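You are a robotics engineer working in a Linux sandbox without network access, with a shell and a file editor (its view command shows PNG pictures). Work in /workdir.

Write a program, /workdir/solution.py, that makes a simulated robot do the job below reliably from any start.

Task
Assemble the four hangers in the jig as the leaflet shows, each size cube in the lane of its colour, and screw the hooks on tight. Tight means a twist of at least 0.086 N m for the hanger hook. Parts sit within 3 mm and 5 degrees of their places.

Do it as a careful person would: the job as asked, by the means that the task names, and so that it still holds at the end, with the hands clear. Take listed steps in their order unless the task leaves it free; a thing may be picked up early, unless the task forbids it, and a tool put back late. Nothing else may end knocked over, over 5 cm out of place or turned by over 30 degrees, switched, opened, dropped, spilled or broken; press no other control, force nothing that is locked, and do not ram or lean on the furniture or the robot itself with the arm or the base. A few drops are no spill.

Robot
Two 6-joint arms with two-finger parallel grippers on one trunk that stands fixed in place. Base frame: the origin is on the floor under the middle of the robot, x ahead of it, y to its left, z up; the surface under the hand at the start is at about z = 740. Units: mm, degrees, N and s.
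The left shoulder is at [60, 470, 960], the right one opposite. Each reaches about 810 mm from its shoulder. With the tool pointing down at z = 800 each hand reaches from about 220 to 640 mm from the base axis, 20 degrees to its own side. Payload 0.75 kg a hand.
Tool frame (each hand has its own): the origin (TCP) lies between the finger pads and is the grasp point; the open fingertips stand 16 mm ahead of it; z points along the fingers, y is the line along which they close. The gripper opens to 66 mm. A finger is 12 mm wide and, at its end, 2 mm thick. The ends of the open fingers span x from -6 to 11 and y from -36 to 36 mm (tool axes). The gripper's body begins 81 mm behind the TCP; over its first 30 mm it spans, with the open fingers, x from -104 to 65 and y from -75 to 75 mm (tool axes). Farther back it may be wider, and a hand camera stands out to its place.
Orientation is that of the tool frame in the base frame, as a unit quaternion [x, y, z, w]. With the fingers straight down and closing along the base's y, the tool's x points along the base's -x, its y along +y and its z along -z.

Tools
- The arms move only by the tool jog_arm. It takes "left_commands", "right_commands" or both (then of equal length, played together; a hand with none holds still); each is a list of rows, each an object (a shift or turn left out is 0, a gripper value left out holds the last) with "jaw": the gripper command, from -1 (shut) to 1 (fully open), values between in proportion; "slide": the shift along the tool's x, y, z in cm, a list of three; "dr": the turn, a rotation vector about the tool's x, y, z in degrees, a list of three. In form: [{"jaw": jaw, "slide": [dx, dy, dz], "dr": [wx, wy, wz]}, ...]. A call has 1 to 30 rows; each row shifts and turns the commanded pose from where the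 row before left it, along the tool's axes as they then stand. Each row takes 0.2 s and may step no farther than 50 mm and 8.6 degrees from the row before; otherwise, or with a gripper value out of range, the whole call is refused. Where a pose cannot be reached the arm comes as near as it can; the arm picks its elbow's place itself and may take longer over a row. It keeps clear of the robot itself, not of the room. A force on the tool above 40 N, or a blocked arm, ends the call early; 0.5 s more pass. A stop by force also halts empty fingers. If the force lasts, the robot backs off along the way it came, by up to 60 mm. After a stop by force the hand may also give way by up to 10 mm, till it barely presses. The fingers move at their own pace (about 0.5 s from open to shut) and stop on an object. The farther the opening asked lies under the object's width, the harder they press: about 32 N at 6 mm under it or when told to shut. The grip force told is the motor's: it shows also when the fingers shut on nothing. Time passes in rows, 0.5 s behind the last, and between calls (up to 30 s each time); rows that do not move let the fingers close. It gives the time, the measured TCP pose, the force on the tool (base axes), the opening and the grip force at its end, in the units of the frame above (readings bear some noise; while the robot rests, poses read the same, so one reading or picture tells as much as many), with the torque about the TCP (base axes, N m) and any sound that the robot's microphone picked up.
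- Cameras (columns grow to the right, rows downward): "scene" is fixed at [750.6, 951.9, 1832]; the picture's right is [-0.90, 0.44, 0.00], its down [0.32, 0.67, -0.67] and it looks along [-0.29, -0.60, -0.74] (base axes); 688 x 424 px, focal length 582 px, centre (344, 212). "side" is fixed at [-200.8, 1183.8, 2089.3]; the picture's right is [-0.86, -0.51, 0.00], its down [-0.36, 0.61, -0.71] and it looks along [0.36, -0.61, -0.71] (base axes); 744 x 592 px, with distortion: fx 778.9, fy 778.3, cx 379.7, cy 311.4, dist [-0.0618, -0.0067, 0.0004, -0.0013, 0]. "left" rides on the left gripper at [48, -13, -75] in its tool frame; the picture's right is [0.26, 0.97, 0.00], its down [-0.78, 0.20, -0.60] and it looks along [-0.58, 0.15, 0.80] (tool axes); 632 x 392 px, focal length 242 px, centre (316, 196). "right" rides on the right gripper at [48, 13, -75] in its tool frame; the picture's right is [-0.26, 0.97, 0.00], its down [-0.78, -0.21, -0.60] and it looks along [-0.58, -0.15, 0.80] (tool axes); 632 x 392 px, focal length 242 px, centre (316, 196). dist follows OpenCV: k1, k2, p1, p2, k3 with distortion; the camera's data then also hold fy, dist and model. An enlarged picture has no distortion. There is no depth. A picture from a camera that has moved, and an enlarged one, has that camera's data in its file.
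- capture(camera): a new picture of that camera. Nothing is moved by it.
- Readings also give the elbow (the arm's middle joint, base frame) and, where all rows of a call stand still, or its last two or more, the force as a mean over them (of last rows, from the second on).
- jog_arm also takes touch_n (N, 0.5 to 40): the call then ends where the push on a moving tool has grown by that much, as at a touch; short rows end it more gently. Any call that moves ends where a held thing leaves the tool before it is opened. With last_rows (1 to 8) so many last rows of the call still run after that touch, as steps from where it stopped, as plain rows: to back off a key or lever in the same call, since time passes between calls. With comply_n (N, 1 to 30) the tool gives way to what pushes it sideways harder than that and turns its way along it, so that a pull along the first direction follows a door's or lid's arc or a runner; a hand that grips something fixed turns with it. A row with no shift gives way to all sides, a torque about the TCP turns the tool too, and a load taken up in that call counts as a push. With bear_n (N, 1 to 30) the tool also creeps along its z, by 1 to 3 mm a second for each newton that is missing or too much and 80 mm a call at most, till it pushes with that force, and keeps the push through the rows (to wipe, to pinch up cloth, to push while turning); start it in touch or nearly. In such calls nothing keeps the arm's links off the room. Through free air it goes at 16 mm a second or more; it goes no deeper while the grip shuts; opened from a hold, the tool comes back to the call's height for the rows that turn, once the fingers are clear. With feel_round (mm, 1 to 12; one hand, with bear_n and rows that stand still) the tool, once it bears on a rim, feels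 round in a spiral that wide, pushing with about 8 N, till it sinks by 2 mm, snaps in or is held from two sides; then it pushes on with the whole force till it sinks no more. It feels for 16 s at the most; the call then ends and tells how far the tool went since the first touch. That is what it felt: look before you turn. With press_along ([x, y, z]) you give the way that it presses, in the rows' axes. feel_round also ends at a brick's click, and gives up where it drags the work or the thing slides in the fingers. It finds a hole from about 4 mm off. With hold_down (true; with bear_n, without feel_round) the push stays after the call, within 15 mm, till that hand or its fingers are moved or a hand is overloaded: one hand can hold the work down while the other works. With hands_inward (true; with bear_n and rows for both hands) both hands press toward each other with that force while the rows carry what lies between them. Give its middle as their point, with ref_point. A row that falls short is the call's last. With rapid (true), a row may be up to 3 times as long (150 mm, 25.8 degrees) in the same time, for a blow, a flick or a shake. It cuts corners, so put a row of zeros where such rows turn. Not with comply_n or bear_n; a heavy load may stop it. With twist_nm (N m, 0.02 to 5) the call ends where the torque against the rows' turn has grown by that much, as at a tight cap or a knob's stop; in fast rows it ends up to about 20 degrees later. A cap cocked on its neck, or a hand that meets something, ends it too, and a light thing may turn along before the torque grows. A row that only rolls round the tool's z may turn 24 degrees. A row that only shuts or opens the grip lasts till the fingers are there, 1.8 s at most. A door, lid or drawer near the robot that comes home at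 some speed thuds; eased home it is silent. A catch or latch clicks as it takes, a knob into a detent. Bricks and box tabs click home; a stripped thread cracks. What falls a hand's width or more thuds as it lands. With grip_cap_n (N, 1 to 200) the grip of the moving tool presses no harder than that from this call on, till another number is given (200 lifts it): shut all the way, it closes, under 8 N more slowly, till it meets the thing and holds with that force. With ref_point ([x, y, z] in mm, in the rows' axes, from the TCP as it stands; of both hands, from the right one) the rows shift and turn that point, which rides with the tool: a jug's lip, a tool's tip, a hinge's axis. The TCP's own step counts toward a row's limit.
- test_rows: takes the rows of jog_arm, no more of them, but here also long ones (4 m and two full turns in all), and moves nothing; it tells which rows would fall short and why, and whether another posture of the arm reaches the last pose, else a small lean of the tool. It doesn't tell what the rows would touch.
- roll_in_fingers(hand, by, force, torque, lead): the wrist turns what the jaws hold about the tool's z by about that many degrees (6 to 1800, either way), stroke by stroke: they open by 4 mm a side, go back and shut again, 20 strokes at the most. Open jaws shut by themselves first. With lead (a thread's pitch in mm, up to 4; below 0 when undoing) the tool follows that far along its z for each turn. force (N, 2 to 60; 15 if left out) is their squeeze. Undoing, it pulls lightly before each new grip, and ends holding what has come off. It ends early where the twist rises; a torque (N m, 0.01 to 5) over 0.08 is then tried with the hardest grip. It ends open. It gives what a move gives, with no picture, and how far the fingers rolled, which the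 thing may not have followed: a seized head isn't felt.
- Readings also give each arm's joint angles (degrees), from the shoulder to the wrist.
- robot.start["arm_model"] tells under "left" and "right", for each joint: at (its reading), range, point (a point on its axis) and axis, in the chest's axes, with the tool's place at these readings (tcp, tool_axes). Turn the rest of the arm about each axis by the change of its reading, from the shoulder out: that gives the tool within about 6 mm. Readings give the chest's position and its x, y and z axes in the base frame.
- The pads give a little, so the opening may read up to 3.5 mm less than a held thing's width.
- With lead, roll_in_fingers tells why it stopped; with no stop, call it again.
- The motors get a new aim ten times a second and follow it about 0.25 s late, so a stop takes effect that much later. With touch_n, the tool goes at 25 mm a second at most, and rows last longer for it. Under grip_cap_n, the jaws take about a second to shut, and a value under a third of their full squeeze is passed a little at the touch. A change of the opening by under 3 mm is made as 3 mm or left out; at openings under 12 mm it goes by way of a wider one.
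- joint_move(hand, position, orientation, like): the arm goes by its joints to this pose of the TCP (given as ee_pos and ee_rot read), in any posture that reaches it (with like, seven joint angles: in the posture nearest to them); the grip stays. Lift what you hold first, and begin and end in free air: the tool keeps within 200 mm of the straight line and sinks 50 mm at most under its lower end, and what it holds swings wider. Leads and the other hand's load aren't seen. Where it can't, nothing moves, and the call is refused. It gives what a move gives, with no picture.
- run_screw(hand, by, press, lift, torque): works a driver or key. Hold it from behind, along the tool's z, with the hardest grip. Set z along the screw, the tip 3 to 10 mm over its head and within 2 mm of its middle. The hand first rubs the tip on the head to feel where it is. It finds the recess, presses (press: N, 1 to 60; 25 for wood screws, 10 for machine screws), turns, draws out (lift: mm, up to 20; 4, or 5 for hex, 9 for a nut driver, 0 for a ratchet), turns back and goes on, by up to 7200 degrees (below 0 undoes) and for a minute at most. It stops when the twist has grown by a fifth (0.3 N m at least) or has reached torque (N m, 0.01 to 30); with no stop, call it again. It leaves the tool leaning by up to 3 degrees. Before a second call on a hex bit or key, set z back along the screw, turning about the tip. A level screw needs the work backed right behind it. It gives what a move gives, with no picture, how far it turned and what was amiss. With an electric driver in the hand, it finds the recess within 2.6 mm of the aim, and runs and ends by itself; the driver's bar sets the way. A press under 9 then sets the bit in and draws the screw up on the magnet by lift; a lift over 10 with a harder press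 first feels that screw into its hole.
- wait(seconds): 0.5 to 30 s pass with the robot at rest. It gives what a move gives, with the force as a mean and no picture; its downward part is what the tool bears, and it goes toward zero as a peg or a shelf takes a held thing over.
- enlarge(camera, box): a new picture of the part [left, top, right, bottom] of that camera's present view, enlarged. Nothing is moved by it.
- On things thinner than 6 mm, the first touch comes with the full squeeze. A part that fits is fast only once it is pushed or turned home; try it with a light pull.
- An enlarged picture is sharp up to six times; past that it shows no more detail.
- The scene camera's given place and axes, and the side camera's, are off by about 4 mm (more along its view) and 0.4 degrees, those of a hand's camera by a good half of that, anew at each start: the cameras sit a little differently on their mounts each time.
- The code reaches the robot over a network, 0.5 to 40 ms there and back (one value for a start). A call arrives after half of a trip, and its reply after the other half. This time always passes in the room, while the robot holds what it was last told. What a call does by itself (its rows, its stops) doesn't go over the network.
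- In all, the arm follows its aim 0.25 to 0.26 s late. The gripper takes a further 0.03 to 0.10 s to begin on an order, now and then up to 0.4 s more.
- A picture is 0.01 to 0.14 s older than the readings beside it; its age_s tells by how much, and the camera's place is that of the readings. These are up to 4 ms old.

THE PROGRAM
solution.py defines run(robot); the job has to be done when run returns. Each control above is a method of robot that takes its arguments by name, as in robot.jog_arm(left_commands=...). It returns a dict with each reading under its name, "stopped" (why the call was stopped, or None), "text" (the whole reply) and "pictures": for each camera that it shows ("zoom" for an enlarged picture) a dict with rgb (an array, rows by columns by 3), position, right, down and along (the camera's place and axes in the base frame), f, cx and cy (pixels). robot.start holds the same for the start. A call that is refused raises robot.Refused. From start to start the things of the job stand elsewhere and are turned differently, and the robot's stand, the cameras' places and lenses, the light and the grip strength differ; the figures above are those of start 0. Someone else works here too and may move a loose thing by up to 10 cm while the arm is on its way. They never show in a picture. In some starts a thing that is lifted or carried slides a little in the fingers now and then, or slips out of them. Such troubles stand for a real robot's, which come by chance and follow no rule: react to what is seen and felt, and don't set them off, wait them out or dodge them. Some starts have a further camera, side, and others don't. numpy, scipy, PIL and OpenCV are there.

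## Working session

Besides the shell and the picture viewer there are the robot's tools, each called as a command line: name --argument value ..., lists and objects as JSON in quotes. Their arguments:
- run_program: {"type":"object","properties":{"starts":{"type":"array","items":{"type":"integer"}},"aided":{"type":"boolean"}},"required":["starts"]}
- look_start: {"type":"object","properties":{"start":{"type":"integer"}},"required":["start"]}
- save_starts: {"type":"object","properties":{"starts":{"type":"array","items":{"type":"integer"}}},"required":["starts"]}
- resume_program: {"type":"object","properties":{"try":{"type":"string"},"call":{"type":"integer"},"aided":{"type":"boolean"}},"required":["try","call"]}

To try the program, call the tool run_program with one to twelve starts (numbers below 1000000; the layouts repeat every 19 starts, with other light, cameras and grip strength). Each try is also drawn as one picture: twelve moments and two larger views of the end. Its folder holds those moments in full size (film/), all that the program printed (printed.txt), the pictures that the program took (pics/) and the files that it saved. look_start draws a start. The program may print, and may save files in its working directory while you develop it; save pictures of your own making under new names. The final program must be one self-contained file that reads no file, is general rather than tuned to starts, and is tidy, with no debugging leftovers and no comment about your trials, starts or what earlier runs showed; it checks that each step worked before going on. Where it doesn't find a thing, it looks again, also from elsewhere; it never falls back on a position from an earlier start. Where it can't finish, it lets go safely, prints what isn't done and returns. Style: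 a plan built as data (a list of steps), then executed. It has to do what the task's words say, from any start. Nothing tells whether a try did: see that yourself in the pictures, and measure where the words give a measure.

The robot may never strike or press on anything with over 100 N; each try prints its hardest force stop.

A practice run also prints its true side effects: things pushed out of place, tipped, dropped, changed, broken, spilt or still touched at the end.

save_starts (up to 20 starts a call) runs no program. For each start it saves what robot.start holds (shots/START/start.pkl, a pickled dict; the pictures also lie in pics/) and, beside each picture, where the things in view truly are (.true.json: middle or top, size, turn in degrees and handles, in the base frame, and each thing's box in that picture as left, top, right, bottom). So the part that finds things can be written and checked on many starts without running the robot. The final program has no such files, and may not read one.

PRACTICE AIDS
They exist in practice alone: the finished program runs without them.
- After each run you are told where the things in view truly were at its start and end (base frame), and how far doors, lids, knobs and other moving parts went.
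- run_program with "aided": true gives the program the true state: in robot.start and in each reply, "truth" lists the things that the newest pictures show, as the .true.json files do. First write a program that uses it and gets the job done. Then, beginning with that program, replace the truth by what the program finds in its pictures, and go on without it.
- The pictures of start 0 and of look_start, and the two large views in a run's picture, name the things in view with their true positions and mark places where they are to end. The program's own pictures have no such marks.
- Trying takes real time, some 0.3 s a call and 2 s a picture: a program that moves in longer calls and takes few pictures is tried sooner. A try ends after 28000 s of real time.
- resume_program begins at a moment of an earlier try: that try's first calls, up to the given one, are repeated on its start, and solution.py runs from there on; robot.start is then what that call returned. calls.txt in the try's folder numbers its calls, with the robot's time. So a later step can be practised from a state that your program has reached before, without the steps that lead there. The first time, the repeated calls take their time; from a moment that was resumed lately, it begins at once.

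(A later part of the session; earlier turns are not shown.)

```bash
cd /workdir; wc -l src/*.py dev/*.py; cat src/10_geom.py src/15_shapes.py
```

```text
   141 src/10_geom.py
   175 src/15_shapes.py
   187 src/20_arm.py
   232 src/30_sight.py
   161 src/35_find.py
    54 src/40_calib.py
   124 src/50_cell.py
   155 src/60_plan.py
   252 src/65_eyes.py
   278 src/70_hands.py
   107 src/80_job.py
    38 dev/aid.py
    83 dev/aided.py
    71 dev/arm1.py
    41 dev/base0.py
    19 dev/cam0.py
    24 dev/debug.py
    30 dev/full.py
    28 dev/kin0.py
   117 dev/lib.py
    66 dev/model.py
    33 dev/obs.py
    19 dev/plot.py
    79 dev/pnp0.py
     5 dev/probe1.py
    11 dev/probe10.py
    74 dev/probe2.py
    39 dev/probe3.py
    22 dev/probe4.py
    17 dev/probe5.py
    31 dev/probe6.py
     9 dev/probe7.py
     4 dev/probe8.py
    15 dev/probe9.py
    17 dev/stats.py
  2758 total
import math
from dataclasses import dataclass
from functools import lru_cache
from itertools import islice, product

import cv2
import numpy as np
from scipy.optimize import least_squares
from scipy.spatial.transform import Rotation

RAD = math.pi / 180
UP = np.array([0.0, 0.0, 1.0])


class Trouble(Exception):
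    """A step did not work out; it may be tried again."""


# ---------------------------------------------------------------- geometry

def rot_x(a):
    c, s = math.cos(a), math.sin(a)
    return np.array([[1, 0, 0], [0, c, -s], [0, s, c]])


def rot_y(a):
    c, s = math.cos(a), math.sin(a)
    return np.array([[c, 0, s], [0, 1, 0], [-s, 0, c]])


def rot_z(a):
    c, s = math.cos(a), math.sin(a)
    return np.array([[c, -s, 0], [s, c, 0], [0, 0, 1]])


def rot_of(vector):
    return cv2.Rodrigues(np.asarray(vector, float))[0]


def rotvec(R):
    return Rotation.from_matrix(R).as_rotvec()


def pose(R=None, p=(0, 0, 0)):
    T = np.eye(4)
    if R is not None:
        T[:3, :3] = R
    T[:3, 3] = p
    return T


def flat_pose(p, yaw):
    return pose(rot_z(yaw), p)


def inv(T):
    return pose(T[:3, :3].T, -T[:3, :3].T @ T[:3, 3])


def apply(T, points):
    return np.asarray(points, float) @ T[:3, :3].T + T[:3, 3]


def shifted(T, d):
    """T moved by d, in the axes of the frame that T is given in."""
    return pose(T[:3, :3], T[:3, 3] + d)


def raised(T, dz):
    return shifted(T, dz * UP)


def nudged(T, x):
    """T moved by x[:3] and turned by x[3:] about its own origin, in its own axes."""
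    return T @ pose(rot_of(x[3:6]), x[:3])


def turned_about(T, point, angle):
    """T turned about the vertical through the point."""
    R = rot_z(angle)
    return pose(R, point - R @ point) @ T


def between(A, B, s):
    turn = rotvec(A[:3, :3].T @ B[:3, :3])
    return pose(A[:3, :3] @ rot_of(s * turn), (1 - s) * A[:3, 3] + s * B[:3, 3])


def gap(A, B):
    """Distance and angle between two poses."""
    return np.linalg.norm(A[:3, 3] - B[:3, 3]), np.linalg.norm(rotvec(A[:3, :3].T @ B[:3, :3]))


def yaw_of(T):
    return math.atan2(T[1, 0], T[0, 0])


def wrap(a, period=2 * math.pi):
    return (a + period / 2) % period - period / 2


def unit(v):
    return v / (np.linalg.norm(v, axis=-1, keepdims=True) + 1e-12)


def swing(a, b):
    """The least rotation that takes direction a to direction b."""
    return rot_of(unit(np.cross(a, b)) * math.acos(np.clip(unit(a) @ unit(b), -1, 1)))


def ramp(value, low, high):
    return np.clip((value - low) / (high - low), 0, 1)


def spins(count):
    return [pose(rot_z(2 * math.pi * k / count)) for k in range(count)]


def degrees(first, last, step):
    return np.arange(first, last + 0.1, step) * RAD


def hand_axes(heading, tilt, roll=0.0):
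    """Fingers down, then tilted to point towards the heading. The camera is on the low side."""
    return rot_z(heading) @ rot_y(math.pi - tilt) @ rot_z(roll)


def slopes(function, x):
    here = function(x)
    return np.array([function(x + d) - here for d in np.eye(len(x)) * 1e-6]).T / 1e-6


def camera_pose(picture):
    axes = np.array([picture['right'], picture['down'], picture['along']]).T
    return pose(Rotation.from_matrix(axes).as_matrix(), picture['position'])


def eased(steps):
    """Shares of a way, for a move of about that many full steps that starts and ends gently."""
    count = 1 + int(1.5 * steps)
    return (1 - np.cos(np.arange(1, count + 1) * math.pi / count)) / 2


# ---------------------------------------------------------------- shapes

COLOURS = ('red', 'yellow', 'green', 'blue')
LANES = dict(zip(COLOURS, (-105.0, -35.0, 35.0, 105.0)))    # across the jig; its y runs along the lanes
SIZES = dict(zip(COLOURS, ('2Y', '4Y', '6Y', '8Y')))
LABELS = np.array([[-119.8, -59.25, 0], [-49.75, -59.6, 0], [20.35, -58.85, 0], [90.4, -58.75, 0]])
TABLE_Z, TRAY_Z, FLOOR_Z = 740.0, 752.0, 766.2
BLOCK_TOP = 24.0        # this and the next heights are above the jig's floor
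BAR_TOP, YOKE_TOP, CUBE_TOP, STUD_TOP = 12.0, 70.0, 86.0, 94.0
LOOP_TOP, THREAD, PITCH = 73.0, 4.5, 0.8        # of a hook: the middle of its topmost wire, how far it screws down


@dataclass
class Piece:
    """A convex piece of a thing: the hull of its corners, padded by a radius."""
    corners: np.ndarray
    radius: float = 0.0
    paint: str = ''

    def moved(self, T):
        return Piece(apply(T, self.corners), self.radius, self.paint)


def box(x, y, z, radius=0.0, paint=''):
    corners = np.array([[a, b, c] for a in x for b in y for c in z], float)
    return Piece(corners - radius * np.sign(corners - corners.mean(0)), radius, paint)


def rod(a, b, radius, paint='chrome'):
    return Piece(np.array([a, b], float), radius, paint)


def ring(radius, z, sides=24):
    a = np.arange(sides) * 2 * math.pi / sides
    return np.c_[radius * np.cos(a), radius * np.sin(a), np.full(sides, z)]


def yoke_pieces():
    stations = np.array([[0, 34, 58], [13, 32.3, 58], [30, 30, 54], [52, 20.2, 44.2], [75, 10, 34], [97.5, 0, 24],
                         [121, 0, 13.5], [125, 0, 9]])      # along it, underside, top
    return [Piece(np.array([[x, side * s[0], z] for x in (-7, 7) for s in pair for z in s[1:]]), 0, 'wood')
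            for side in (-1, 1) for pair in zip(stations, stations[1:])] + [Piece(ring(3.2, 58), 0, 'hole')]


def cube_pieces(colour=''):
    return [box((-8, 8), (-8, 8), (-8, 8), 1.45, colour), Piece(ring(3.2, 8), 0, 'hole'), Piece(ring(3.2, -8)[::-1], 0, 'hole')]


def hook_pieces():
    loop = [(20.4 * math.cos(a), 0, 52.3 + 20.4 * math.sin(a)) for a in (35.3 * np.arange(8) - 56) * RAD]
    wire = [(0, 0, 18), (0, 0, 27.4)] + loop
    return ([Piece(np.r_[ring(6.5, 0), ring(6.5, 14.8)], 0, 'chrome'), Piece(np.r_[ring(6.5, 14.8), ring(3, 18)], 0, 'cone')]
            + [rod(a, b, 1.83) for a, b in zip(wire, wire[1:])])


def bench_pieces():
    """The table, the tray with its racks, the leaflet and the bin, from the middle of the bars' rack."""
    racks = [box((-102, 102), (y + 103 * side, y + 135 * side), (TRAY_Z, TRAY_Z + 14))
             for y in (0, -606) for side in (-1, 1)]
    leaflet = [box((x, 330), (-590, -125), (TABLE_Z, z)) for x, z in ((104, 754), (120, 790), (140, 850), (180, 920), (230, 1010))]
    return [box((-212, 103), (-744, 138), (TABLE_Z - 20, TRAY_Z)), box((-258, 700), (-950, 600), (0, TABLE_Z)),
            box((-10, 400), (-950, -768), (TABLE_Z, 812)), box((-258, 700), (-1000, -945), (0, 1500))] + racks + leaflet


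def jig_pieces():
    gaps = [-124.5] + [x + d for x in LANES.values() for d in (-7.5, 7.5)] + [124.5]
    ends = [box(x, y, (0, BLOCK_TOP)) for side in (-1, 1)
            for x, y in [((-124.5, 124.5), (127 * side, 134 * side))]
            + [(pair, (104 * side, 126 * side)) for pair in zip(gaps[::2], gaps[1::2])]]
    return [box((-128, 128), (-135, 135), (TRAY_Z - FLOOR_Z, 0))] + ends


# A part's origin is on its axis, at its foot; a cube's is in its middle.
SHAPES = {
    'bar': [box((-7, 7), (y - 29, y + 29), (0, BAR_TOP), 2.2, 'wood') for y in np.linspace(-96, 96, 5)]
           + [rod((0, 0, BAR_TOP), (0, 0, STUD_TOP - 10), 2.5),
              Piece(np.r_[ring(2.5, STUD_TOP - 10), ring(2.5, STUD_TOP)], 0, 'thread')],
    'yoke': yoke_pieces(),
    'cube': cube_pieces(),
    'hook': hook_pieces(),
    'jig': jig_pieces(),
    'bench': bench_pieces(),
}
PATCHES = [box((x - 21, x + 21), (30, 90), (0,), 0, colour) for colour, x in LANES.items()]


def grid(x, y, z, spacing):
    axes = [np.linspace(*span, 2 + int((span[1] - span[0]) / spacing)) for span in (x, y, z)]
    points = np.stack(np.meshgrid(*axes), -1).reshape(-1, 3)
    return points[((points == points.min(0)) | (points == points.max(0))).any(1)]


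def finger_section(back):
    """A finger's extent along the tool's x, and outward from the pad's tip, that far behind its end."""
    return (max(-3 - 0.35 * back, -28), min(7.5 + 0.28 * back, 28)), (0.1 * back, min(2 + 0.42 * back, 27))


def finger_pieces(opening):
    backs = (0, 2, 4, 7, 10, 14, 19, 25, 32, 40, 50, 62, 75)
    slices = [(finger_section(b)[0], (0.1 * a, finger_section(b)[1][1]), (16 - b, 16 - a)) for a, b in zip(backs, backs[1:])]
    return [box(x, side * (opening / 2 + np.array(y)), z) for side in (-1, 1)
            for x, y, z in slices + [((-28, 24), (7, 48), (-80, -50))]]


@lru_cache(None)
def hand_points(opening):
    """Points on the fingers and on the body of a hand, in the tool frame."""
    fingers = [(x, side * (opening / 2 + y), 16 - back) for side in (-1, 1)
               for back in (0, 4, 9, 15, 22, 30, 40, 52, 64, 76, 88)
               for x in np.linspace(*finger_section(back)[0], 3 + back // 12) for y in finger_section(back)[1]]
    return np.r_[fingers, HAND_BODY]


HAND_BODY = np.r_[grid((-24, 26), (-78, 78), (-114, -79), 17), grid((28, 67), (-25, 25), (-96, -72), 14),
                  grid((-106, -40), (-24, 24), (-135, -79), 24), grid((-38, 38), (-34, 34), (-235, -130), 26)]


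@lru_cache(None)
def part_points(kind):
    """Points on a part, in its own frame."""
    points = []
    for piece in SHAPES[kind]:
        low, high = piece.corners.min(0) - piece.radius, piece.corners.max(0) + piece.radius
        points.append(piece.corners if kind in ('yoke', 'hook') else grid(*zip(low, high), 16))
    return np.unique(np.concatenate(points), axis=0)


@dataclass(eq=False)
class Thing:
    kind: str
    pose: np.ndarray
    colour: str = ''
    pieces: list = None

    def __post_init__(self):
        self.pieces = self.pieces or (cube_pieces(self.colour) if self.colour else SHAPES[self.kind])

    @property
    def place(self):
        return self.pose[:3, 3]


class Obstacles:
    """The boxes round the pieces of some things."""

    def __init__(self, things):
        found = [(thing.pose, piece.corners.min(0) - piece.radius, piece.corners.max(0) + piece.radius)
                 for thing in things for piece in thing.pieces]
        self.axes = np.array([T[:3, :3] for T, _, _ in found])
        self.middles = np.array([apply(T, (low + high) / 2) for T, low, high in found])
        self.halves = np.array([(high - low) / 2 for _, low, high in found])

    def local(self, points, chosen=slice(None)):
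        return (points[None] - self.middles[chosen, None]) @ self.axes[chosen]

    def distances(self, points, enough=40.0):
        """How far each point is from the nearest box; below zero if it is inside."""
        low, high = points.min(0) - enough, points.max(0) + enough
        spans = np.einsum('bij,bj->bi', abs(self.axes), self.halves)
        near = ((self.middles + spans > low) & (self.middles - spans < high)).all(1)
        beyond = abs(self.local(points, near)) - self.halves[near, None]
        return (np.linalg.norm(np.maximum(beyond, 0), axis=2) + np.minimum(beyond.max(2), 0)).min(0, initial=enough)

    def clearance(self, points, enough=40.0):
        return self.distances(points, enough).min()

    def hide(self, eye, points):
        """Which of the points cannot be seen from the eye."""
        start = self.local(eye[None])
        way = self.local(points) - start + 1e-9
        a, b = (-self.halves[:, None] - start) / way, (self.halves[:, None] - start) / way
        enter, leave = np.minimum(a, b).max(2), np.maximum(a, b).min(2)
        return ((enter < leave) & (leave > 0) & (enter < 1 - 2 / np.linalg.norm(way, axis=2))).any(0)
```

```bash
cd /workdir; cat src/20_arm.py src/30_sight.py
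```

```text
# ---------------------------------------------------------------- the arms

class Arm:
    """One arm. Joint vectors are readings; poses are true ones, as far as the arm is calibrated."""

    JOINTS = [0, 1, 3, 4, 5, 6]
    LEAST_KNEE = 24 * RAD
    LEAST_WRIST = 12 * RAD

    def __init__(self, robot, side):
        self.robot, self.side = robot, side
        model = robot.start['arm_model'][side]
        points = np.array(model['point'])[self.JOINTS]
        upper = points[2] - points[1]
        self.sense = model['axis'][0][2]
        self.shoulder = points[1] + np.round(robot.start['chest position'])
        self.upper = np.linalg.norm(upper)
        self.bend = math.atan2((rot_z(self.sense * model['at'][0] * RAD).T @ upper)[0], upper[2]) - model['at'][1] * RAD
        self.fore = np.linalg.norm(points[4] - points[2])
        self.hand = np.linalg.norm(model['tcp'] - points[4])
        self.limits = np.array(model['range'])[self.JOINTS] * RAD + np.array([5, -5]) * RAD
        self.limits[1, 1] += 3.5 * RAD
        self.limits[2, 0], self.limits[4, 0] = self.LEAST_KNEE, self.LEAST_WRIST
        self.errors = np.zeros(15)      # of the joints' zeros (6), the shoulder's place (3), the camera's mount (6)
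        self.note(robot.start)
        self.whole_view = robot.start['pictures'][side]
        self.mount = inv(self.links(self.q)[2]) @ camera_pose(self.whole_view)
        self.aim = self.q - self.slack(self.q)[0]       # what the motors were last told
        self.wish = self.q.copy()                       # where that was meant to bring the joints
        self.drift = np.zeros(6)
        self.load = None                                # the part in the fingers
        self.grasp = self.hold = np.eye(4)              # its pose in the tool frame: when it was taken, and now

    def links(self, q):
        """Elbow, wrist and tool pose of the ideal arm."""
        base = rot_z(self.sense * q[0])
        elbow = self.shoulder + base @ rot_y(q[1] + self.bend)[:, 2] * self.upper
        fore = base @ rot_y(q[1] + q[2])
        wrist = elbow + fore[:, 2] * self.fore
        R = fore @ rot_z(self.sense * q[3]) @ rot_y(q[4]) @ rot_z(self.sense * q[5])
        return elbow, wrist, pose(R, wrist + R[:, 2] * self.hand)

    def tool(self, q, errors=None):
        errors = self.errors if errors is None else errors
        return shifted(self.links(q + errors[:6])[2], errors[6:9])

    @property
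    def tcp(self):
        return self.tool(self.q)

    @property
    def lens(self):
        """The hand camera's pose in the tool frame."""
        return nudged(self.mount, self.errors[9:])

    def joints(self, T):
        """The readings at which the tool truly has this pose, or None if it is out of range."""
        w = T[:3, 3] - T[:3, 2] * self.hand - self.shoulder - self.errors[6:9]
        c = (w @ w - self.upper ** 2 - self.fore ** 2) / (2 * self.upper * self.fore)
        if abs(c) > 1:
            return None
        knee, heading = math.acos(c), math.atan2(w[1], w[0])
        lift = (math.atan2(math.hypot(w[0], w[1]), w[2])
                - math.atan2(self.fore * math.sin(knee), self.upper + self.fore * c))
        M = (rot_z(heading) @ rot_y(lift + knee)).T @ T[:3, :3]
        q = np.array([self.sense * heading, lift - self.bend, knee + self.bend,
                      self.sense * math.atan2(M[1, 2], M[0, 2]), math.acos(min(1.0, M[2, 2])),
                      self.sense * math.atan2(M[2, 1], -M[2, 0])]) - self.errors[:6]
        return q if np.all((q > self.limits[:, 0]) & (q < self.limits[:, 1])) else None

    def posture(self, T):
        q = self.joints(T)
        if q is None:
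            raise Trouble(f'the {self.side} arm does not reach')
        return q

    def bearing(self, point):
        return math.atan2(point[1] - self.shoulder[1], point[0] - self.shoulder[0])

    def slack(self, q):
        """How far the joints sag from their aim, and how far friction makes them trail it."""
        lever = math.sin(q[1] + self.bend) + 0.6 * math.sin(q[1] + q[2])
        return (np.array([0, lever, 0.35, 0, 0.1, 0]) * RAD,
                np.array([0.17, 0.25 + 0.52 * lever, 0.38, 0.05, 0.08, 0]) * RAD)

    def note(self, reply):
        """Takes in a reply. The rounded joint angles are sharpened with the tool's and the elbow's readings."""
        read = {key[len(self.side) + 1:]: value for key, value in reply.items() if key.startswith(self.side)}
        rough = np.array(read['joint angles'])[self.JOINTS] * RAD
        axes = Rotation.from_quat(read['ee_rot']).as_matrix()

        def misfit(q):
            elbow, _, T = self.links(q)
            return np.r_[(q - rough) / (0.04 * RAD), (T[:3, 3] - read['ee_pos']) / 0.06,
                         (elbow - read['elbow']) / 0.15, rotvec(axes.T @ T[:3, :3]) / (0.05 * RAD)]

        self.q = rough - np.linalg.lstsq(slopes(misfit, rough), misfit(rough), rcond=None)[0]
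        self.opening = read['finger_gap']
        self.force, self.moment = np.array(read['ft_force']), np.array(read['moment'])

    def rows(self, path):
        """Rows that take the joints along the path, with sag and friction allowed for."""
        rows = []
        for q in path:
            sag, friction = self.slack(q)
            aim = q - sag + friction * np.clip((q - self.wish) / (0.04 * RAD), -1, 1) - self.drift
            length, angle = gap(self.links(self.aim)[2], self.links(aim)[2])
            for step in np.linspace(self.aim, aim, 2 + int(max(length / 45, angle / (8 * RAD))))[1:]:
                move = inv(self.links(self.aim)[2]) @ self.links(step)[2]
                rows.append({'slide': (move[:3, 3] / 10).tolist(), 'dr': (rotvec(move[:3, :3]) / RAD).tolist()})
                self.aim = step
            self.wish = np.array(q)
        return rows

    def play(self, rows, **options):
        for first in range(0, len(rows), 30):
            reply = self.robot.jog_arm(**{self.side + '_commands': rows[first:first + 30]}, **options)
            self.note(reply)
            if reply['stopped']:
                self.aim, self.wish = self.q - self.slack(self.q)[0], self.q.copy()
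                raise Trouble(f"the {self.side} arm was stopped: {reply['stopped']}")

    def follow(self, path, learn=0.0, rest=0):
        """Moves along the path. In free air, a share of the miss is learnt for the next move."""
        self.wish = self.q.copy()
        self.play(self.rows(path) + [{}] * rest)
        self.drift += learn * (self.q - self.wish)

    def straight(self, start, goal, step=10.0):
        length, angle = gap(start, goal)
        return [self.posture(between(start, goal, share)) for share in eased(max(length / step, angle / (5 * RAD)))]

    def glide(self, goal, step=10.0, learn=0.0, rest=0):
        self.follow(self.straight(self.tcp, goal, step), learn, rest)

    def settle(self, goal, within=0.6, point=(0, 0, 0)):
        """Homes in on the goal, in free air, till a point of the tool frame is that near its place sideways."""
        for _ in range(4):
            self.glide(goal, learn=0.3)
            miss = apply(self.tcp, point) - apply(goal, point)
            if np.linalg.norm(miss[:2]) < within and abs(miss[2]) < 2 * within:
                break

    def spin(self, angles, **options):
        """Rolls the last joint alone, by one angle a row. Tells whether it got there without a stop."""
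        reply = self.robot.jog_arm(**{self.side + '_commands': [{'dr': [0, 0, a / RAD]} for a in angles]}, **options)
        self.note(reply)
        self.aim[5] += self.sense * sum(angles)
        if reply['stopped']:
            self.aim = self.q - self.slack(self.q)[0]
        return not reply['stopped']

    @property
    def twist(self):
        """The torque against a roll that does up a screw."""
        return -self.moment @ self.tcp[:3, 2]

    def jaws(self, opening, **options):
        self.play([{'jaw': float(np.clip(opening / 33 - 1, -1, 1))}], **options)

    def lifted(self, q, rise):
        """The joints for a hand that much higher, drawn in as far as the reach demands."""
        T = raised(self.tool(q), rise)
        inward = -rot_z(self.bearing(T[:3, 3] - T[:3, 2] * self.hand))[:, 0]
        options = (self.joints(shifted(T, back * inward)) for back in range(0, 200, 10))
        return next((option for option in options if option is not None), None)

    def strain(self, q):
        """How awkward a posture is: zero in mid range, growing towards the limits and the stretched arm."""
        room = np.minimum(q - self.limits[:, 0], self.limits[:, 1] - q) / RAD
        return float((np.maximum(1 - room / [10, 12, 24, 50, 20, 25], 0) ** 2).sum())

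    def points(self, T, opening=None, hold=None, kind=None):
        """Points on the hand at pose T, and on what it holds."""
        if hold is None and opening is None and self.load:
            hold, kind = self.hold, self.load.kind
        points = hand_points(round(self.opening if opening is None else opening))
        return apply(T, points if hold is None else np.r_[points, apply(hold, part_points(kind))])

    def reset_aim(self):
        """Tells the motors their aim outright, which rows alone cannot. Only in free air."""
        self.aim, self.drift = self.q - self.slack(self.q)[0], np.zeros(6)
        T = self.links(self.aim)[2]
        self.note(self.robot.joint_move(hand=self.side, position=T[:3, 3].tolist(),
                                        orientation=Rotation.from_matrix(T[:3, :3]).as_quat().tolist()))


# ---------------------------------------------------------------- pictures

class View:
    """A picture with the true pose of its camera, and the fingers that stand in it."""

    def __init__(self, picture, T, fingers=None):
        self.rgb = np.asarray(picture['rgb'], np.float32)
        self.f, self.centre = picture['f'], np.array([picture['cx'], picture['cy']]) - 0.5
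        self.size = np.array(self.rgb.shape[1::-1])
        self.pose, self.fingers = T, fingers
        self.layers = {}

    @property
    def eye(self):
        return self.pose[:3, 3]

    def depth(self, points):
        return (points - self.eye) @ self.pose[:3, 2]

    def project(self, points):
        seen = (points - self.eye) @ self.pose[:3, :3]
        return seen[..., :2] / np.maximum(seen[..., 2:], 1) * self.f + self.centre

    def rays(self, pixels):
        flat = (np.asarray(pixels, float) - self.centre) / self.f
        return np.concatenate([flat, np.ones_like(flat[..., :1])], -1) @ self.pose[:3, :3].T

    def shows(self, pixels, border=0):
        return ((pixels > border) & (pixels < self.size - 1 - border)).all(-1)

    def hit(self, pixels, z):
        """Where the pixels' rays meet the level plane at height z."""
        rays = self.rays(pixels)
        return self.eye + rays * ((z - self.eye[2]) / np.minimum(rays[..., 2:], -1e-3))

    def layer(self, name, make):
        if name not in self.layers:
            self.layers[name] = make()
        return self.layers[name]

    def blurred(self, sigma):
        return self.layer(sigma, lambda: cv2.GaussianBlur(self.rgb, (0, 0), sigma))

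    def tint(self, paint):
        return self.layer(paint, lambda: tint(self.blurred(0.7), paint))


def look(arm, target=None, span=None):
    """A picture by the arm's camera; with a target, enlarged to show span (mm) round it."""
    picture, whole = None, arm.whole_view
    if target is not None:
        seen = apply(inv(arm.tcp @ arm.lens), target)
        size = np.array(whole['rgb'].shape[1::-1])
        half = size / 2 * np.clip(span * whole['f'] / max(seen[2], 1) / size[1], 1 / 6, 1)
        middle = np.clip(seen[:2] / max(seen[2], 1) * whole['f'] + [whole['cx'], whole['cy']], half, size - half)
        if half[0] < 0.45 * size[0]:
            frame = np.r_[middle - half, middle + half].tolist()
            picture = arm.robot.enlarge(camera=arm.side, box=frame)['pictures']['zoom']
    picture = picture or arm.robot.capture(camera=arm.side)['pictures'][arm.side]
    fingers = Thing('fingers', arm.tcp, pieces=finger_pieces(arm.opening + 1.5 * bool(arm.load)))
    return View(picture, arm.tcp @ arm.lens, fingers)


def tint(rgb, colour):
    """How strongly the pixels lean to a colour: about 0.4 or more for the colour itself, about 0 for all else."""
    r, g, b = np.moveaxis(rgb, -1, 0)
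    lean = {'red': lambda: np.minimum(r - g, r - 2.5 * g + 1.5 * b),
            'yellow': lambda: np.minimum(r - b, g - b - 1.3 * (r - g)),
            'green': lambda: g - np.maximum(r, b),
            'blue': lambda: b - np.maximum(r, g)}[colour]()
    return np.maximum(lean, 0) / (rgb.max(-1) + 30)


def likeness(rgb, paint):
    """From 0 to 1: how much the pixels look like pale wood, or like one of the colours."""
    if paint in COLOURS:
        return ramp(tint(rgb, paint), 0.08, 0.28)
    r, g, b = np.moveaxis(rgb, -1, 0)
    hue = ramp((g - b) / (r + 25), 0.05, 0.14) * ramp((g - b) / (np.maximum(r - b, 0) + 6), 0.33, 0.48) * ramp(r - g, -12, -2)
    return np.maximum(hue, 0.7 * ramp(np.minimum(r, g), 235, 250))


def shades(rgb):
    """Brightness and colour, on scales on which a clear edge is a step of about one."""
    r, g, b = np.moveaxis(np.log(rgb + 14), -1, 0)
    return np.stack([(r + g + b) * 0.8, (r - g) * 5, (g - b) * 5], -1)


def sample(image, pixels):
    flat = pixels.reshape(len(pixels), -1, 2).astype(np.float32)
    return cv2.remap(image, flat[..., 0], flat[..., 1], cv2.INTER_LINEAR).reshape(pixels.shape[:-1] + image.shape[2:])


# ---------------------------------------------------------------- fitting shapes to pictures

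STEPS = 6       # kept as candidates for each point of an outline


def outline(view, pieces, T, spacing=4.0):
    """Points on the outline of the pieces (in their frame), its outward normals in the picture, and their paints."""
    eye = apply(inv(T), view.eye)
    rims = []
    for piece in pieces:
        world, first = apply(T, piece.corners), piece.corners[:3]
        if view.depth(world).min() < 15 or (
                piece.paint == 'hole' and unit(np.cross(*np.diff(first, axis=0))) @ unit(eye - first[0]) < 0.2):
            continue
        pixels = view.project(world)
        order = cv2.convexHull(pixels.astype(np.float32), returnPoints=False)[:, 0]
        a, b = piece.corners[order], piece.corners[np.roll(order, -1)]
        along = pixels[np.roll(order, -1)] - pixels[order]
        lengths = np.linalg.norm(along, axis=1)
        ends = np.cumsum(lengths)
        marks = np.arange(spacing / 2, ends[-1], spacing)
        k = np.searchsorted(ends, marks)
        outward = unit(np.cross(b - eye, a - eye))
        points = b[k] + ((ends[k] - marks) / lengths[k])[:, None] * (a[k] - b[k]) + piece.radius * outward[k]
        shown = view.shows(view.project(apply(T, points)), 4)
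        rims.append((piece, outward, points[shown], unit(along[k][shown, ::-1] * (1, -1)), outward[k][shown]))
    found = [(np.zeros((0, 3)), np.zeros((0, 2)), np.zeros(0, str))]
    for piece, _, points, normals, away in rims:
        probes = points - eye + away * np.linalg.norm(points - eye, axis=1, keepdims=True) * 1.5 / view.f
        free = np.ones(len(points), bool)
        for other, outward, *_ in rims:
            if other is not piece and other.paint == piece.paint and len(outward) > 2:
                free &= (probes @ outward.T).max(1, initial=-math.inf) > other.radius
        found.append((points[free], normals[free], np.full(free.sum(), piece.paint)))
    return [np.concatenate(column) for column in zip(*found)]


def steps_across(view, pixels, normals, paints, reach):
    """The best few steps in the picture along each normal, within reach (pixels): their offsets and strengths."""
    stride = float(np.clip(round(np.median(reach) / 25), 1, 3))
    count = math.ceil(min(reach.max() / stride, 70)) + 8
    offsets = np.arange(-count, count + 1) * stride
    lines = pixels[:, None] + offsets[:, None] * normals[:, None]
    sideways = 1.5 * stride * normals[:, None, ::-1] * (1, -1)
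    rgb = sum(sample(view.blurred(0.6 * stride), lines + k * sideways) for k in (-1, 0, 1)) / 3
    shade = shades(rgb)
    jump = np.linalg.norm(np.roll(shade, 1, 1) - np.roll(shade, -1, 1), axis=2)
    strength = jump ** 2 / (jump ** 2 + 0.2 ** 2)
    within, without = np.roll(rgb, 3, 1), np.roll(rgb, -3, 1)
    for paint in set(paints):
        rows = paints == paint
        if paint == 'wood' or paint in COLOURS:
            strength[rows] *= 0.1 + 0.9 * likeness(within[rows], paint) * (1 - 0.7 * likeness(without[rows], paint))
        elif paint == 'hole':
            strength[rows] *= 1.5 * ramp(shades(without[rows])[..., 0] - shades(within[rows])[..., 0], 0, 1)
        elif paint != 'cone':
            beyond = np.max([np.roll(jump[rows], -k, 1) for k in (4, 5, 6, 7)], axis=0)
            strength[rows] *= 1 - 0.75 * ramp(beyond / (jump[rows] + 0.1), 0.3, 1)
    before, after = np.roll(jump, 1, 1), np.roll(jump, -1, 1)
    strength *= (jump > before) & (jump >= after) & (abs(offsets) <= np.minimum(reach, offsets[-9])[:, None]) & view.shows(lines, 3)
    offsets = offsets + stride * np.clip(0.5 * (after - before) / (2 * jump - before - after + 1e-6), -0.5, 0.5)
    best = np.argsort(-strength, axis=1)[:, :STEPS]
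    return np.take_along_axis(offsets, best, 1), np.take_along_axis(strength, best, 1)


@dataclass
class Sight:
    """A view, the pose at which a thing is expected in it, and what may stand in front of the thing."""
    view: View
    pose: np.ndarray
    screens: tuple = ()

    def evidence(self, pieces, x, doubt):
        """For each point of the outline: how it moves with a nudge, where it is found, how surely, and how sharply."""
        view, T = self.view, nudged(self.pose, x)
        points, normals, paints = outline(view, pieces, T)
        shown = ~Obstacles([view.fingers, *self.screens]).hide(view.eye, apply(T, points))
        points, normals, paints = points[shown], normals[shown], paints[shown]
        if not len(points):
            return np.zeros((0, 6)), np.zeros((0, STEPS)), np.zeros((0, STEPS)), np.zeros(0)
        J = slopes(lambda y: (view.project(apply(nudged(self.pose, y), points)) * normals).sum(1), x)
        sharp = np.maximum(0.6, 0.11 * view.f / view.depth(apply(T, points)))
        reach = 2.5 * np.sqrt(((J @ doubt) * J).sum(1)) + 3 * sharp
        offsets, strengths = steps_across(view, view.project(apply(T, points)), normals, paints, reach)
        return J, offsets + (J @ x)[:, None], strengths, sharp


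@dataclass
class Fit:
    nudge: np.ndarray       # of the expected pose
    weight: np.ndarray      # its inverse covariance, from the pictures alone
    agreeing: float         # points of the outline that were found
    sought: int
    score: float            # how likely the fit is, on a log scale, for each point sought

    @property
    def share(self):
        return self.agreeing / max(self.sought, 1)


def track(sights, pieces, spread, tries=48):
    """Fits the pieces to their outlines in the sights. The spread (mm, degrees; own axes) tells how far off they may be."""
    spread = np.array(spread) * [1, 1, 1, RAD, RAD, RAD]
    prior, doubt, x = np.diag(spread ** -2.0), np.diag(spread ** 2), np.zeros(6)
    draws = np.random.default_rng(0).normal(size=(tries, 6))
    draws[0] = 0
    for shrink, count in ((0.09, tries), (0.1, tries // 3), (1, 1)):
        J, found, strengths, sharp = map(np.concatenate, zip(*[sight.evidence(pieces, x, doubt) for sight in sights]))
        if len(J) < 8:
            return Fit(np.zeros(6), np.zeros((6, 6)), 0, len(J), -math.inf)
        xs = x + draws[:count] @ np.linalg.cholesky(doubt).T
        wide = np.sqrt(((J @ doubt) * J).sum(1))
        products = (J[:, :, None] * J[:, None]).reshape(-1, 36)
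        for share in np.r_[0.4 * 0.75 ** np.arange(9), 0, 0, 0]:
            scale = np.hypot(sharp, share * wide)
            near = strengths * np.exp(-0.5 * ((found - (xs @ J.T)[..., None]) / scale[:, None]) ** 2)
            total = near.sum(2) + 0.12
            trust = near / (total * 4 * scale ** 2)[..., None]
            weights = (trust.sum(2) @ products).reshape(-1, 6, 6)
            xs = np.linalg.solve(weights + prior, ((trust * found).sum(2) @ J)[..., None])[..., 0]
        scores = np.log(total).sum(1) - 2 * ((xs @ prior) * xs).sum(1)
        best = np.argmax(scores)
        x, doubt = xs[best], doubt * shrink
    return Fit(x, weights[best], float((1 - 0.12 / total[best]).sum()), len(J), scores[best] / len(J))


def blobs(view, colour, z):
    """Middle and area, on the level plane at z, of each whole blob of a colour."""
    masks = [(view.tint(colour) > level).astype(np.uint8) for level in (0.18, 0.27, 0.36, 0.45)]
    found = []
    for contour in [c for mask in masks for c in cv2.findContours(mask, cv2.RETR_EXTERNAL, cv2.CHAIN_APPROX_NONE)[0]]:
        if len(contour) >= 8 and view.shows(contour[:, 0], 1).all():
            moments = cv2.moments(view.hit(cv2.convexHull(contour)[:, 0], z)[:, :2].astype(np.float32))
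            if moments['m00'] > 1:
                found.append((np.array([moments['m10'] / moments['m00'], moments['m01'] / moments['m00'], z]),
                              moments['m00']))
    return found
```

```bash
cd /workdir; cat src/35_find.py src/40_calib.py
```

```text
# ---------------------------------------------------------------- finding things in pictures

def spot_jig(view):
    """The jig's rough pose, from its row of colour patches; None if fewer than three show."""
    spots = [(LANES[colour], middle) for colour in COLOURS for middle, area in blobs(view, colour, FLOOR_Z)
             if 1200 < area < 4500]
    best = []
    for (lane_a, a), (lane_b, b) in product(spots, spots):
        if lane_b > lane_a and 0.8 < np.linalg.norm(b - a) / (lane_b - lane_a) < 1.25:
            row = sorted({lane: p for lane, p in spots
                          if np.linalg.norm(a + (b - a) * (lane - lane_a) / (lane_b - lane_a) - p) < 15}.items())
            best = max(best, row, key=len)
    if len(best) < 3:
        return None
    across = best[-1][1] - best[0][1]
    R = rot_z(math.atan2(across[1], across[0]))
    return pose(R, np.mean([p - R @ (lane, 60, 0) for lane, p in best], axis=0))


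class LabelSight(Sight):
    """A sight of the jig in which the middles of its white labels count."""

    def middle(self, T, label):
        for half in ((12, 16), (8.5, 13), (8.5, 13)):
            spots = label + np.stack(np.meshgrid(*[np.arange(-h, h + 0.1, 0.4) for h in half], [0]), -1)[:, :, 0]
            pixels = self.view.project(apply(T, spots))
            rgb = sample(self.view.rgb, pixels)
            white = np.maximum(rgb[..., 2] - 1.15 * np.percentile(rgb[..., 2], 45) - 3, 0) * (spots[..., 0] > -127.5)
            label = (spots * white[..., None]).sum((0, 1)) / white.sum() if white.sum() > 1 else label
        extent = np.sqrt(((spots - label) ** 2 * white[..., None]).sum((0, 1)) / max(white.sum(), 1))
        whole = (self.view.shows(pixels, 1).all() and 2.8 < extent[0] < 4.3 and 4.6 < extent[1] < 6.2
                 and (rgb[..., 0] < 0.55 * np.median(rgb[..., 0])).mean() < 0.003)
        return label if whole else None

    def evidence(self, pieces, x, doubt):
        T = nudged(self.pose, x)
        pairs = [(label, seen) for label in LABELS if (seen := self.middle(T, label)) is not None] * 8
        labels, seen = np.reshape(pairs, (-1, 2, 3)).transpose(1, 0, 2)
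        J = slopes(lambda y: self.view.project(apply(nudged(self.pose, y), labels)).ravel(), x)
        found = (self.view.project(apply(T, seen)) - self.view.project(apply(T, labels))).ravel() + J @ x
        return J, np.outer(found, np.ones(STEPS)), np.full((len(J), STEPS), 1 / STEPS), np.full(len(J), 0.6)


def measure_empty_jig(view):
    """The pose of the empty jig and the fit that gave it, in a view whose own pose may be some degrees off."""
    T = spot_jig(view)
    if T is None:
        return None
    for kinds, spread in (((Sight,), (6, 6, 12, 4, 4, 3)), ((Sight, LabelSight), (3, 3, 4, 2, 2, 1))):
        blocks = [Thing('jig', T, pieces=SHAPES['jig'][1:])]
        fit = track([kind(view, T, blocks) for kind in kinds], PATCHES, spread)
        T = nudged(T, fit.nudge)
    return (T, fit) if fit.agreeing > 50 and fit.share > 0.5 else None


def skeleton(corners, spacing):
    """Points along a line through the corners, and its direction at each."""
    corners = np.array(corners, float)
    found = [(a + share * (b - a), unit(b - a)) for a, b in zip(corners, corners[1:])
             for count in [max(1, round(np.linalg.norm(b - a) / spacing))] for share in (np.arange(count) + 0.5) / count]
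    return np.array(found).transpose(1, 0, 2)


# The middle line of a part, how far beside it the ground shows, points just within and past its ends, and a point on its axis.
ENDS = [(0, y, 10) for y in (-116, 116, -134, 134)]
SKELETONS = {
    'bar': (skeleton([(0, -110, 6), (0, 110, 6)], 20), 15, ENDS, 6),
    'yoke': (skeleton([(0, -110, 12), (0, -30, 43), (0, 30, 43), (0, 110, 12)], 20), 19, ENDS, 43),
    'hook': (skeleton([piece.corners[0] for piece in SHAPES['hook'][2:]] + [SHAPES['hook'][-1].corners[1]], 10), 7, [], 17),
}


def presence(view, kind, points):
    """How much the picture looks like that kind of part at the points; below zero where they are not in sight."""
    def make():
        if kind == 'hook':
            grey = shades(view.blurred(0.6))[..., 0]
            found = ramp(cv2.morphologyEx(grey, cv2.MORPH_GRADIENT, np.ones((3, 3))), 0.1, 0.45)
        else:
            found = likeness(view.blurred(0.8), 'wood')
        found = cv2.GaussianBlur(found, (0, 0), 0.8)
        for piece in view.fingers.pieces:
            cv2.fillConvexPoly(found, cv2.convexHull(view.project(apply(view.fingers.pose, piece.corners)).astype(np.int32)), -1)
        found[[0, -1]] = found[:, [0, -1]] = -1
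        return found

    pixels = np.clip(view.project(points) + 0.5, 0, view.size - 1).astype(int)
    return view.layer((kind == 'hook', 'presence'), make)[pixels[..., 1], pixels[..., 0]]


def scan(views, kind, places):
    """Poses at which the pictures may show a part of that kind standing on one of the places, the likeliest first."""
    (line, directions), beside, ends, height = SKELETONS[kind]
    spots = places[:, None] + np.r_[[height * UP], ring(1.6 * beside, height, 8)]
    places = places[np.any([(found[:, 0] > 0.3) & (found[:, 1:].mean(1) < 0.7)
                            for found in (presence(view, kind, spots) for view in views)], axis=0)]
    yaws, scores = degrees(0, 345, 15) if kind == 'hook' else degrees(-90, 85, 5), []
    for R in map(rot_z, yaws):
        points = places[:, None] + np.r_[line, np.reshape(ends, (-1, 3))] @ R.T
        middles = points[:, :len(line)]
        total, count = np.full(points.shape[:2], 0.06), np.full(points.shape[:2], 0.2)
        for view in views:
            aside = beside * unit(np.cross(directions @ R.T, middles - view.eye))
            value, left, right = (presence(view, kind, where) for where in (points, middles + aside, middles - aside))
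            seen = value >= 0
            seen[:, :len(line)] &= np.minimum(left, right) >= 0
            total += seen * np.c_[value[:, :len(line)] * (1 - np.maximum(left, right)), value[:, len(line):][:, :2],
                                  1 - value[:, len(line) + 2:]]
            count += seen
        along, at_ends = np.split(total / count, [len(line)], axis=1)
        scores.append(along.mean(1) * ramp(at_ends, 0.2, 0.55).prod(1))
    best, turn = np.max(scores, axis=0), np.argmax(scores, axis=0)
    while best.max(initial=0) > (0.36 if kind == 'hook' else 0.5):
        index = best.argmax()
        yield flat_pose(places[index], yaws[turn[index]])
        best[np.linalg.norm(places - places[index], axis=1) < 12] = 0


@lru_cache(None)
def face_pattern(text, ink):
    """The middle of a cube's face, at four pixels a millimetre: its label, or its hole if there is no text."""
    pattern = np.zeros((54, 54), np.float32)
    for glyph, (left, right) in zip(text, ((2, 24), (26, 52))):
        drawn = cv2.putText(np.zeros((80, 80), np.uint8), glyph, (10, 65), cv2.FONT_HERSHEY_SIMPLEX, 2, 255, 8)
        x, y, width, height = cv2.boundingRect(drawn)
        pattern[13:42, left:right] = cv2.resize(drawn[y:y + height, x:x + width], (right - left, 29), interpolation=cv2.INTER_AREA)
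    return cv2.GaussianBlur(ink * (pattern if text else cv2.circle(pattern, (27, 27), 13, 255, -1)), (0, 0), 1.2)


def face_score(view, T, colour):
    """How well the picture shows the holes of a cube at this pose, and its labels upright."""
    faces = ([(A, face_pattern(SIZES[colour], -1 if colour == 'yellow' else 1), np.min) for A in spins(4)]
             + [(pose(rot_y(side * 90 * RAD)), face_pattern('', -1), np.max) for side in (-1, 1)])
    marks = np.stack(np.meshgrid([8], np.linspace(-8, 8, 65), np.linspace(8, -8, 65)), -1)[:, 0].transpose(1, 0, 2)
    score = 0.0
    for A, pattern, channel in faces:
        points = apply(T @ A, marks)
        facing, pixels = unit(view.eye - points[32, 32]) @ (T @ A)[:3, 0], view.project(points)
        if (facing > 0.25 and view.shows(pixels, 1).all()
                and not Obstacles([view.fingers]).hide(view.eye, points[8::24, 8::24].reshape(-1, 3)).any()):
            rgb = sample(view.rgb, pixels)
            score += facing * cv2.matchTemplate(rgb.max(2) if colour == 'yellow' else channel(rgb, axis=2), pattern, cv2.TM_CCOEFF_NORMED).max()
    return score


def way_up(view, T, colour):
    """Of the poses that give a cube the same outline as T, the one that its faces show; in doubt T itself."""
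    ways = [np.eye(4), pose(rot_x(math.pi))] + [A @ pose(rot_x(90 * RAD)) for A in spins(4)]
    return T @ max(ways, key=lambda A: face_score(view, T @ A, colour) + 0.06 * (A is ways[0]))


def measure_cube(view, colour, place, screens):
    """The pose of the cube that stands near the place, in plain view; or None."""
    if Obstacles([view.fingers]).hide(view.eye, place + ring(14, 0, 8)).any():
        return None
    starts = [flat_pose(place, yaw) for yaw in degrees(0, 60, 30)]
    fits = [(T, track([Sight(view, T, screens)], cube_pieces(colour)[:1], (4, 4, 1.5, 0.3, 0.3, 12), 24)) for T in starts]
    T, fit = max(fits, key=lambda pair: pair[1].agreeing)
    return way_up(view, nudged(T, fit.nudge), colour) if fit.agreeing > 12 and fit.share > 0.55 else None


# ---------------------------------------------------------------- calibration

ERROR_SPREAD = np.r_[np.full(6, 3 * RAD), 2, 2, 10, np.full(3, 2.5), np.full(3, 0.25 * RAD)]


@dataclass
class Sighting:
    """Where the jig stood before a hand's camera at some joint readings."""
    arm: Arm
    q: np.ndarray
    jig: np.ndarray
    whitening: np.ndarray

    def misfit(self, errors, jig):
        miss = inv(self.arm.tool(self.q, errors) @ nudged(self.arm.mount, errors[9:]) @ self.jig) @ jig
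        return self.whitening @ np.r_[miss[:3, 3], rotvec(miss[:3, :3])]


def sighting(arm, view, jig, fit):
    floor = np.diag(np.r_[np.full(3, 0.3), np.full(3, 0.04 * RAD)] ** 2)
    whitening = np.linalg.cholesky(np.linalg.inv(np.linalg.inv(fit.weight) + floor)).T
    return Sighting(arm, arm.q.copy(), inv(view.pose) @ jig, whitening)


def adjust(sightings, jig):
    """Fits the arms' errors and the jig's place to the sightings. Gives the jig's pose and each sighting's misfit."""
    arms = list(dict.fromkeys(s.arm for s in sightings))

    def unpack(x):
        return dict(zip(arms, x[3:].reshape(-1, 15) * ERROR_SPREAD)), flat_pose((x[0], x[1], FLOOR_Z), x[2] * RAD)

    def misfit(x):
        errors, T = unpack(x)
        return np.concatenate([s.misfit(errors[s.arm], T) for s in sightings] + [x[3:]])

    start = np.concatenate([jig[:2, 3], [yaw_of(jig) / RAD]] + [arm.errors / ERROR_SPREAD for arm in arms])
    result = least_squares(misfit, start, loss='soft_l1', f_scale=2.5, max_nfev=40)
    errors, jig = unpack(result.x)
    for arm in arms:
        arm.errors = errors[arm]
    return jig, np.linalg.norm(result.fun[:6 * len(sightings)].reshape(-1, 6), axis=1)


def viewpoints(arm, target, headings, slants, rolls, distances):
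    """The postures from which the arm's camera sees the target, in the part of its picture that the fingers leave free.

    Angles are in degrees: headings count from the shoulder's bearing, slants from straight down."""
    for heading, slant, roll, distance in product(headings, slants, rolls, distances):
        R = rot_z(arm.bearing(target) + heading * RAD) @ rot_y(math.pi - slant * RAD) @ rot_z((roll + 90) * RAD)
        q = arm.joints(pose(R @ rot_x(-14 * RAD), target - distance * R[:, 2]) @ inv(arm.lens))
        if q is not None:
            yield q
```

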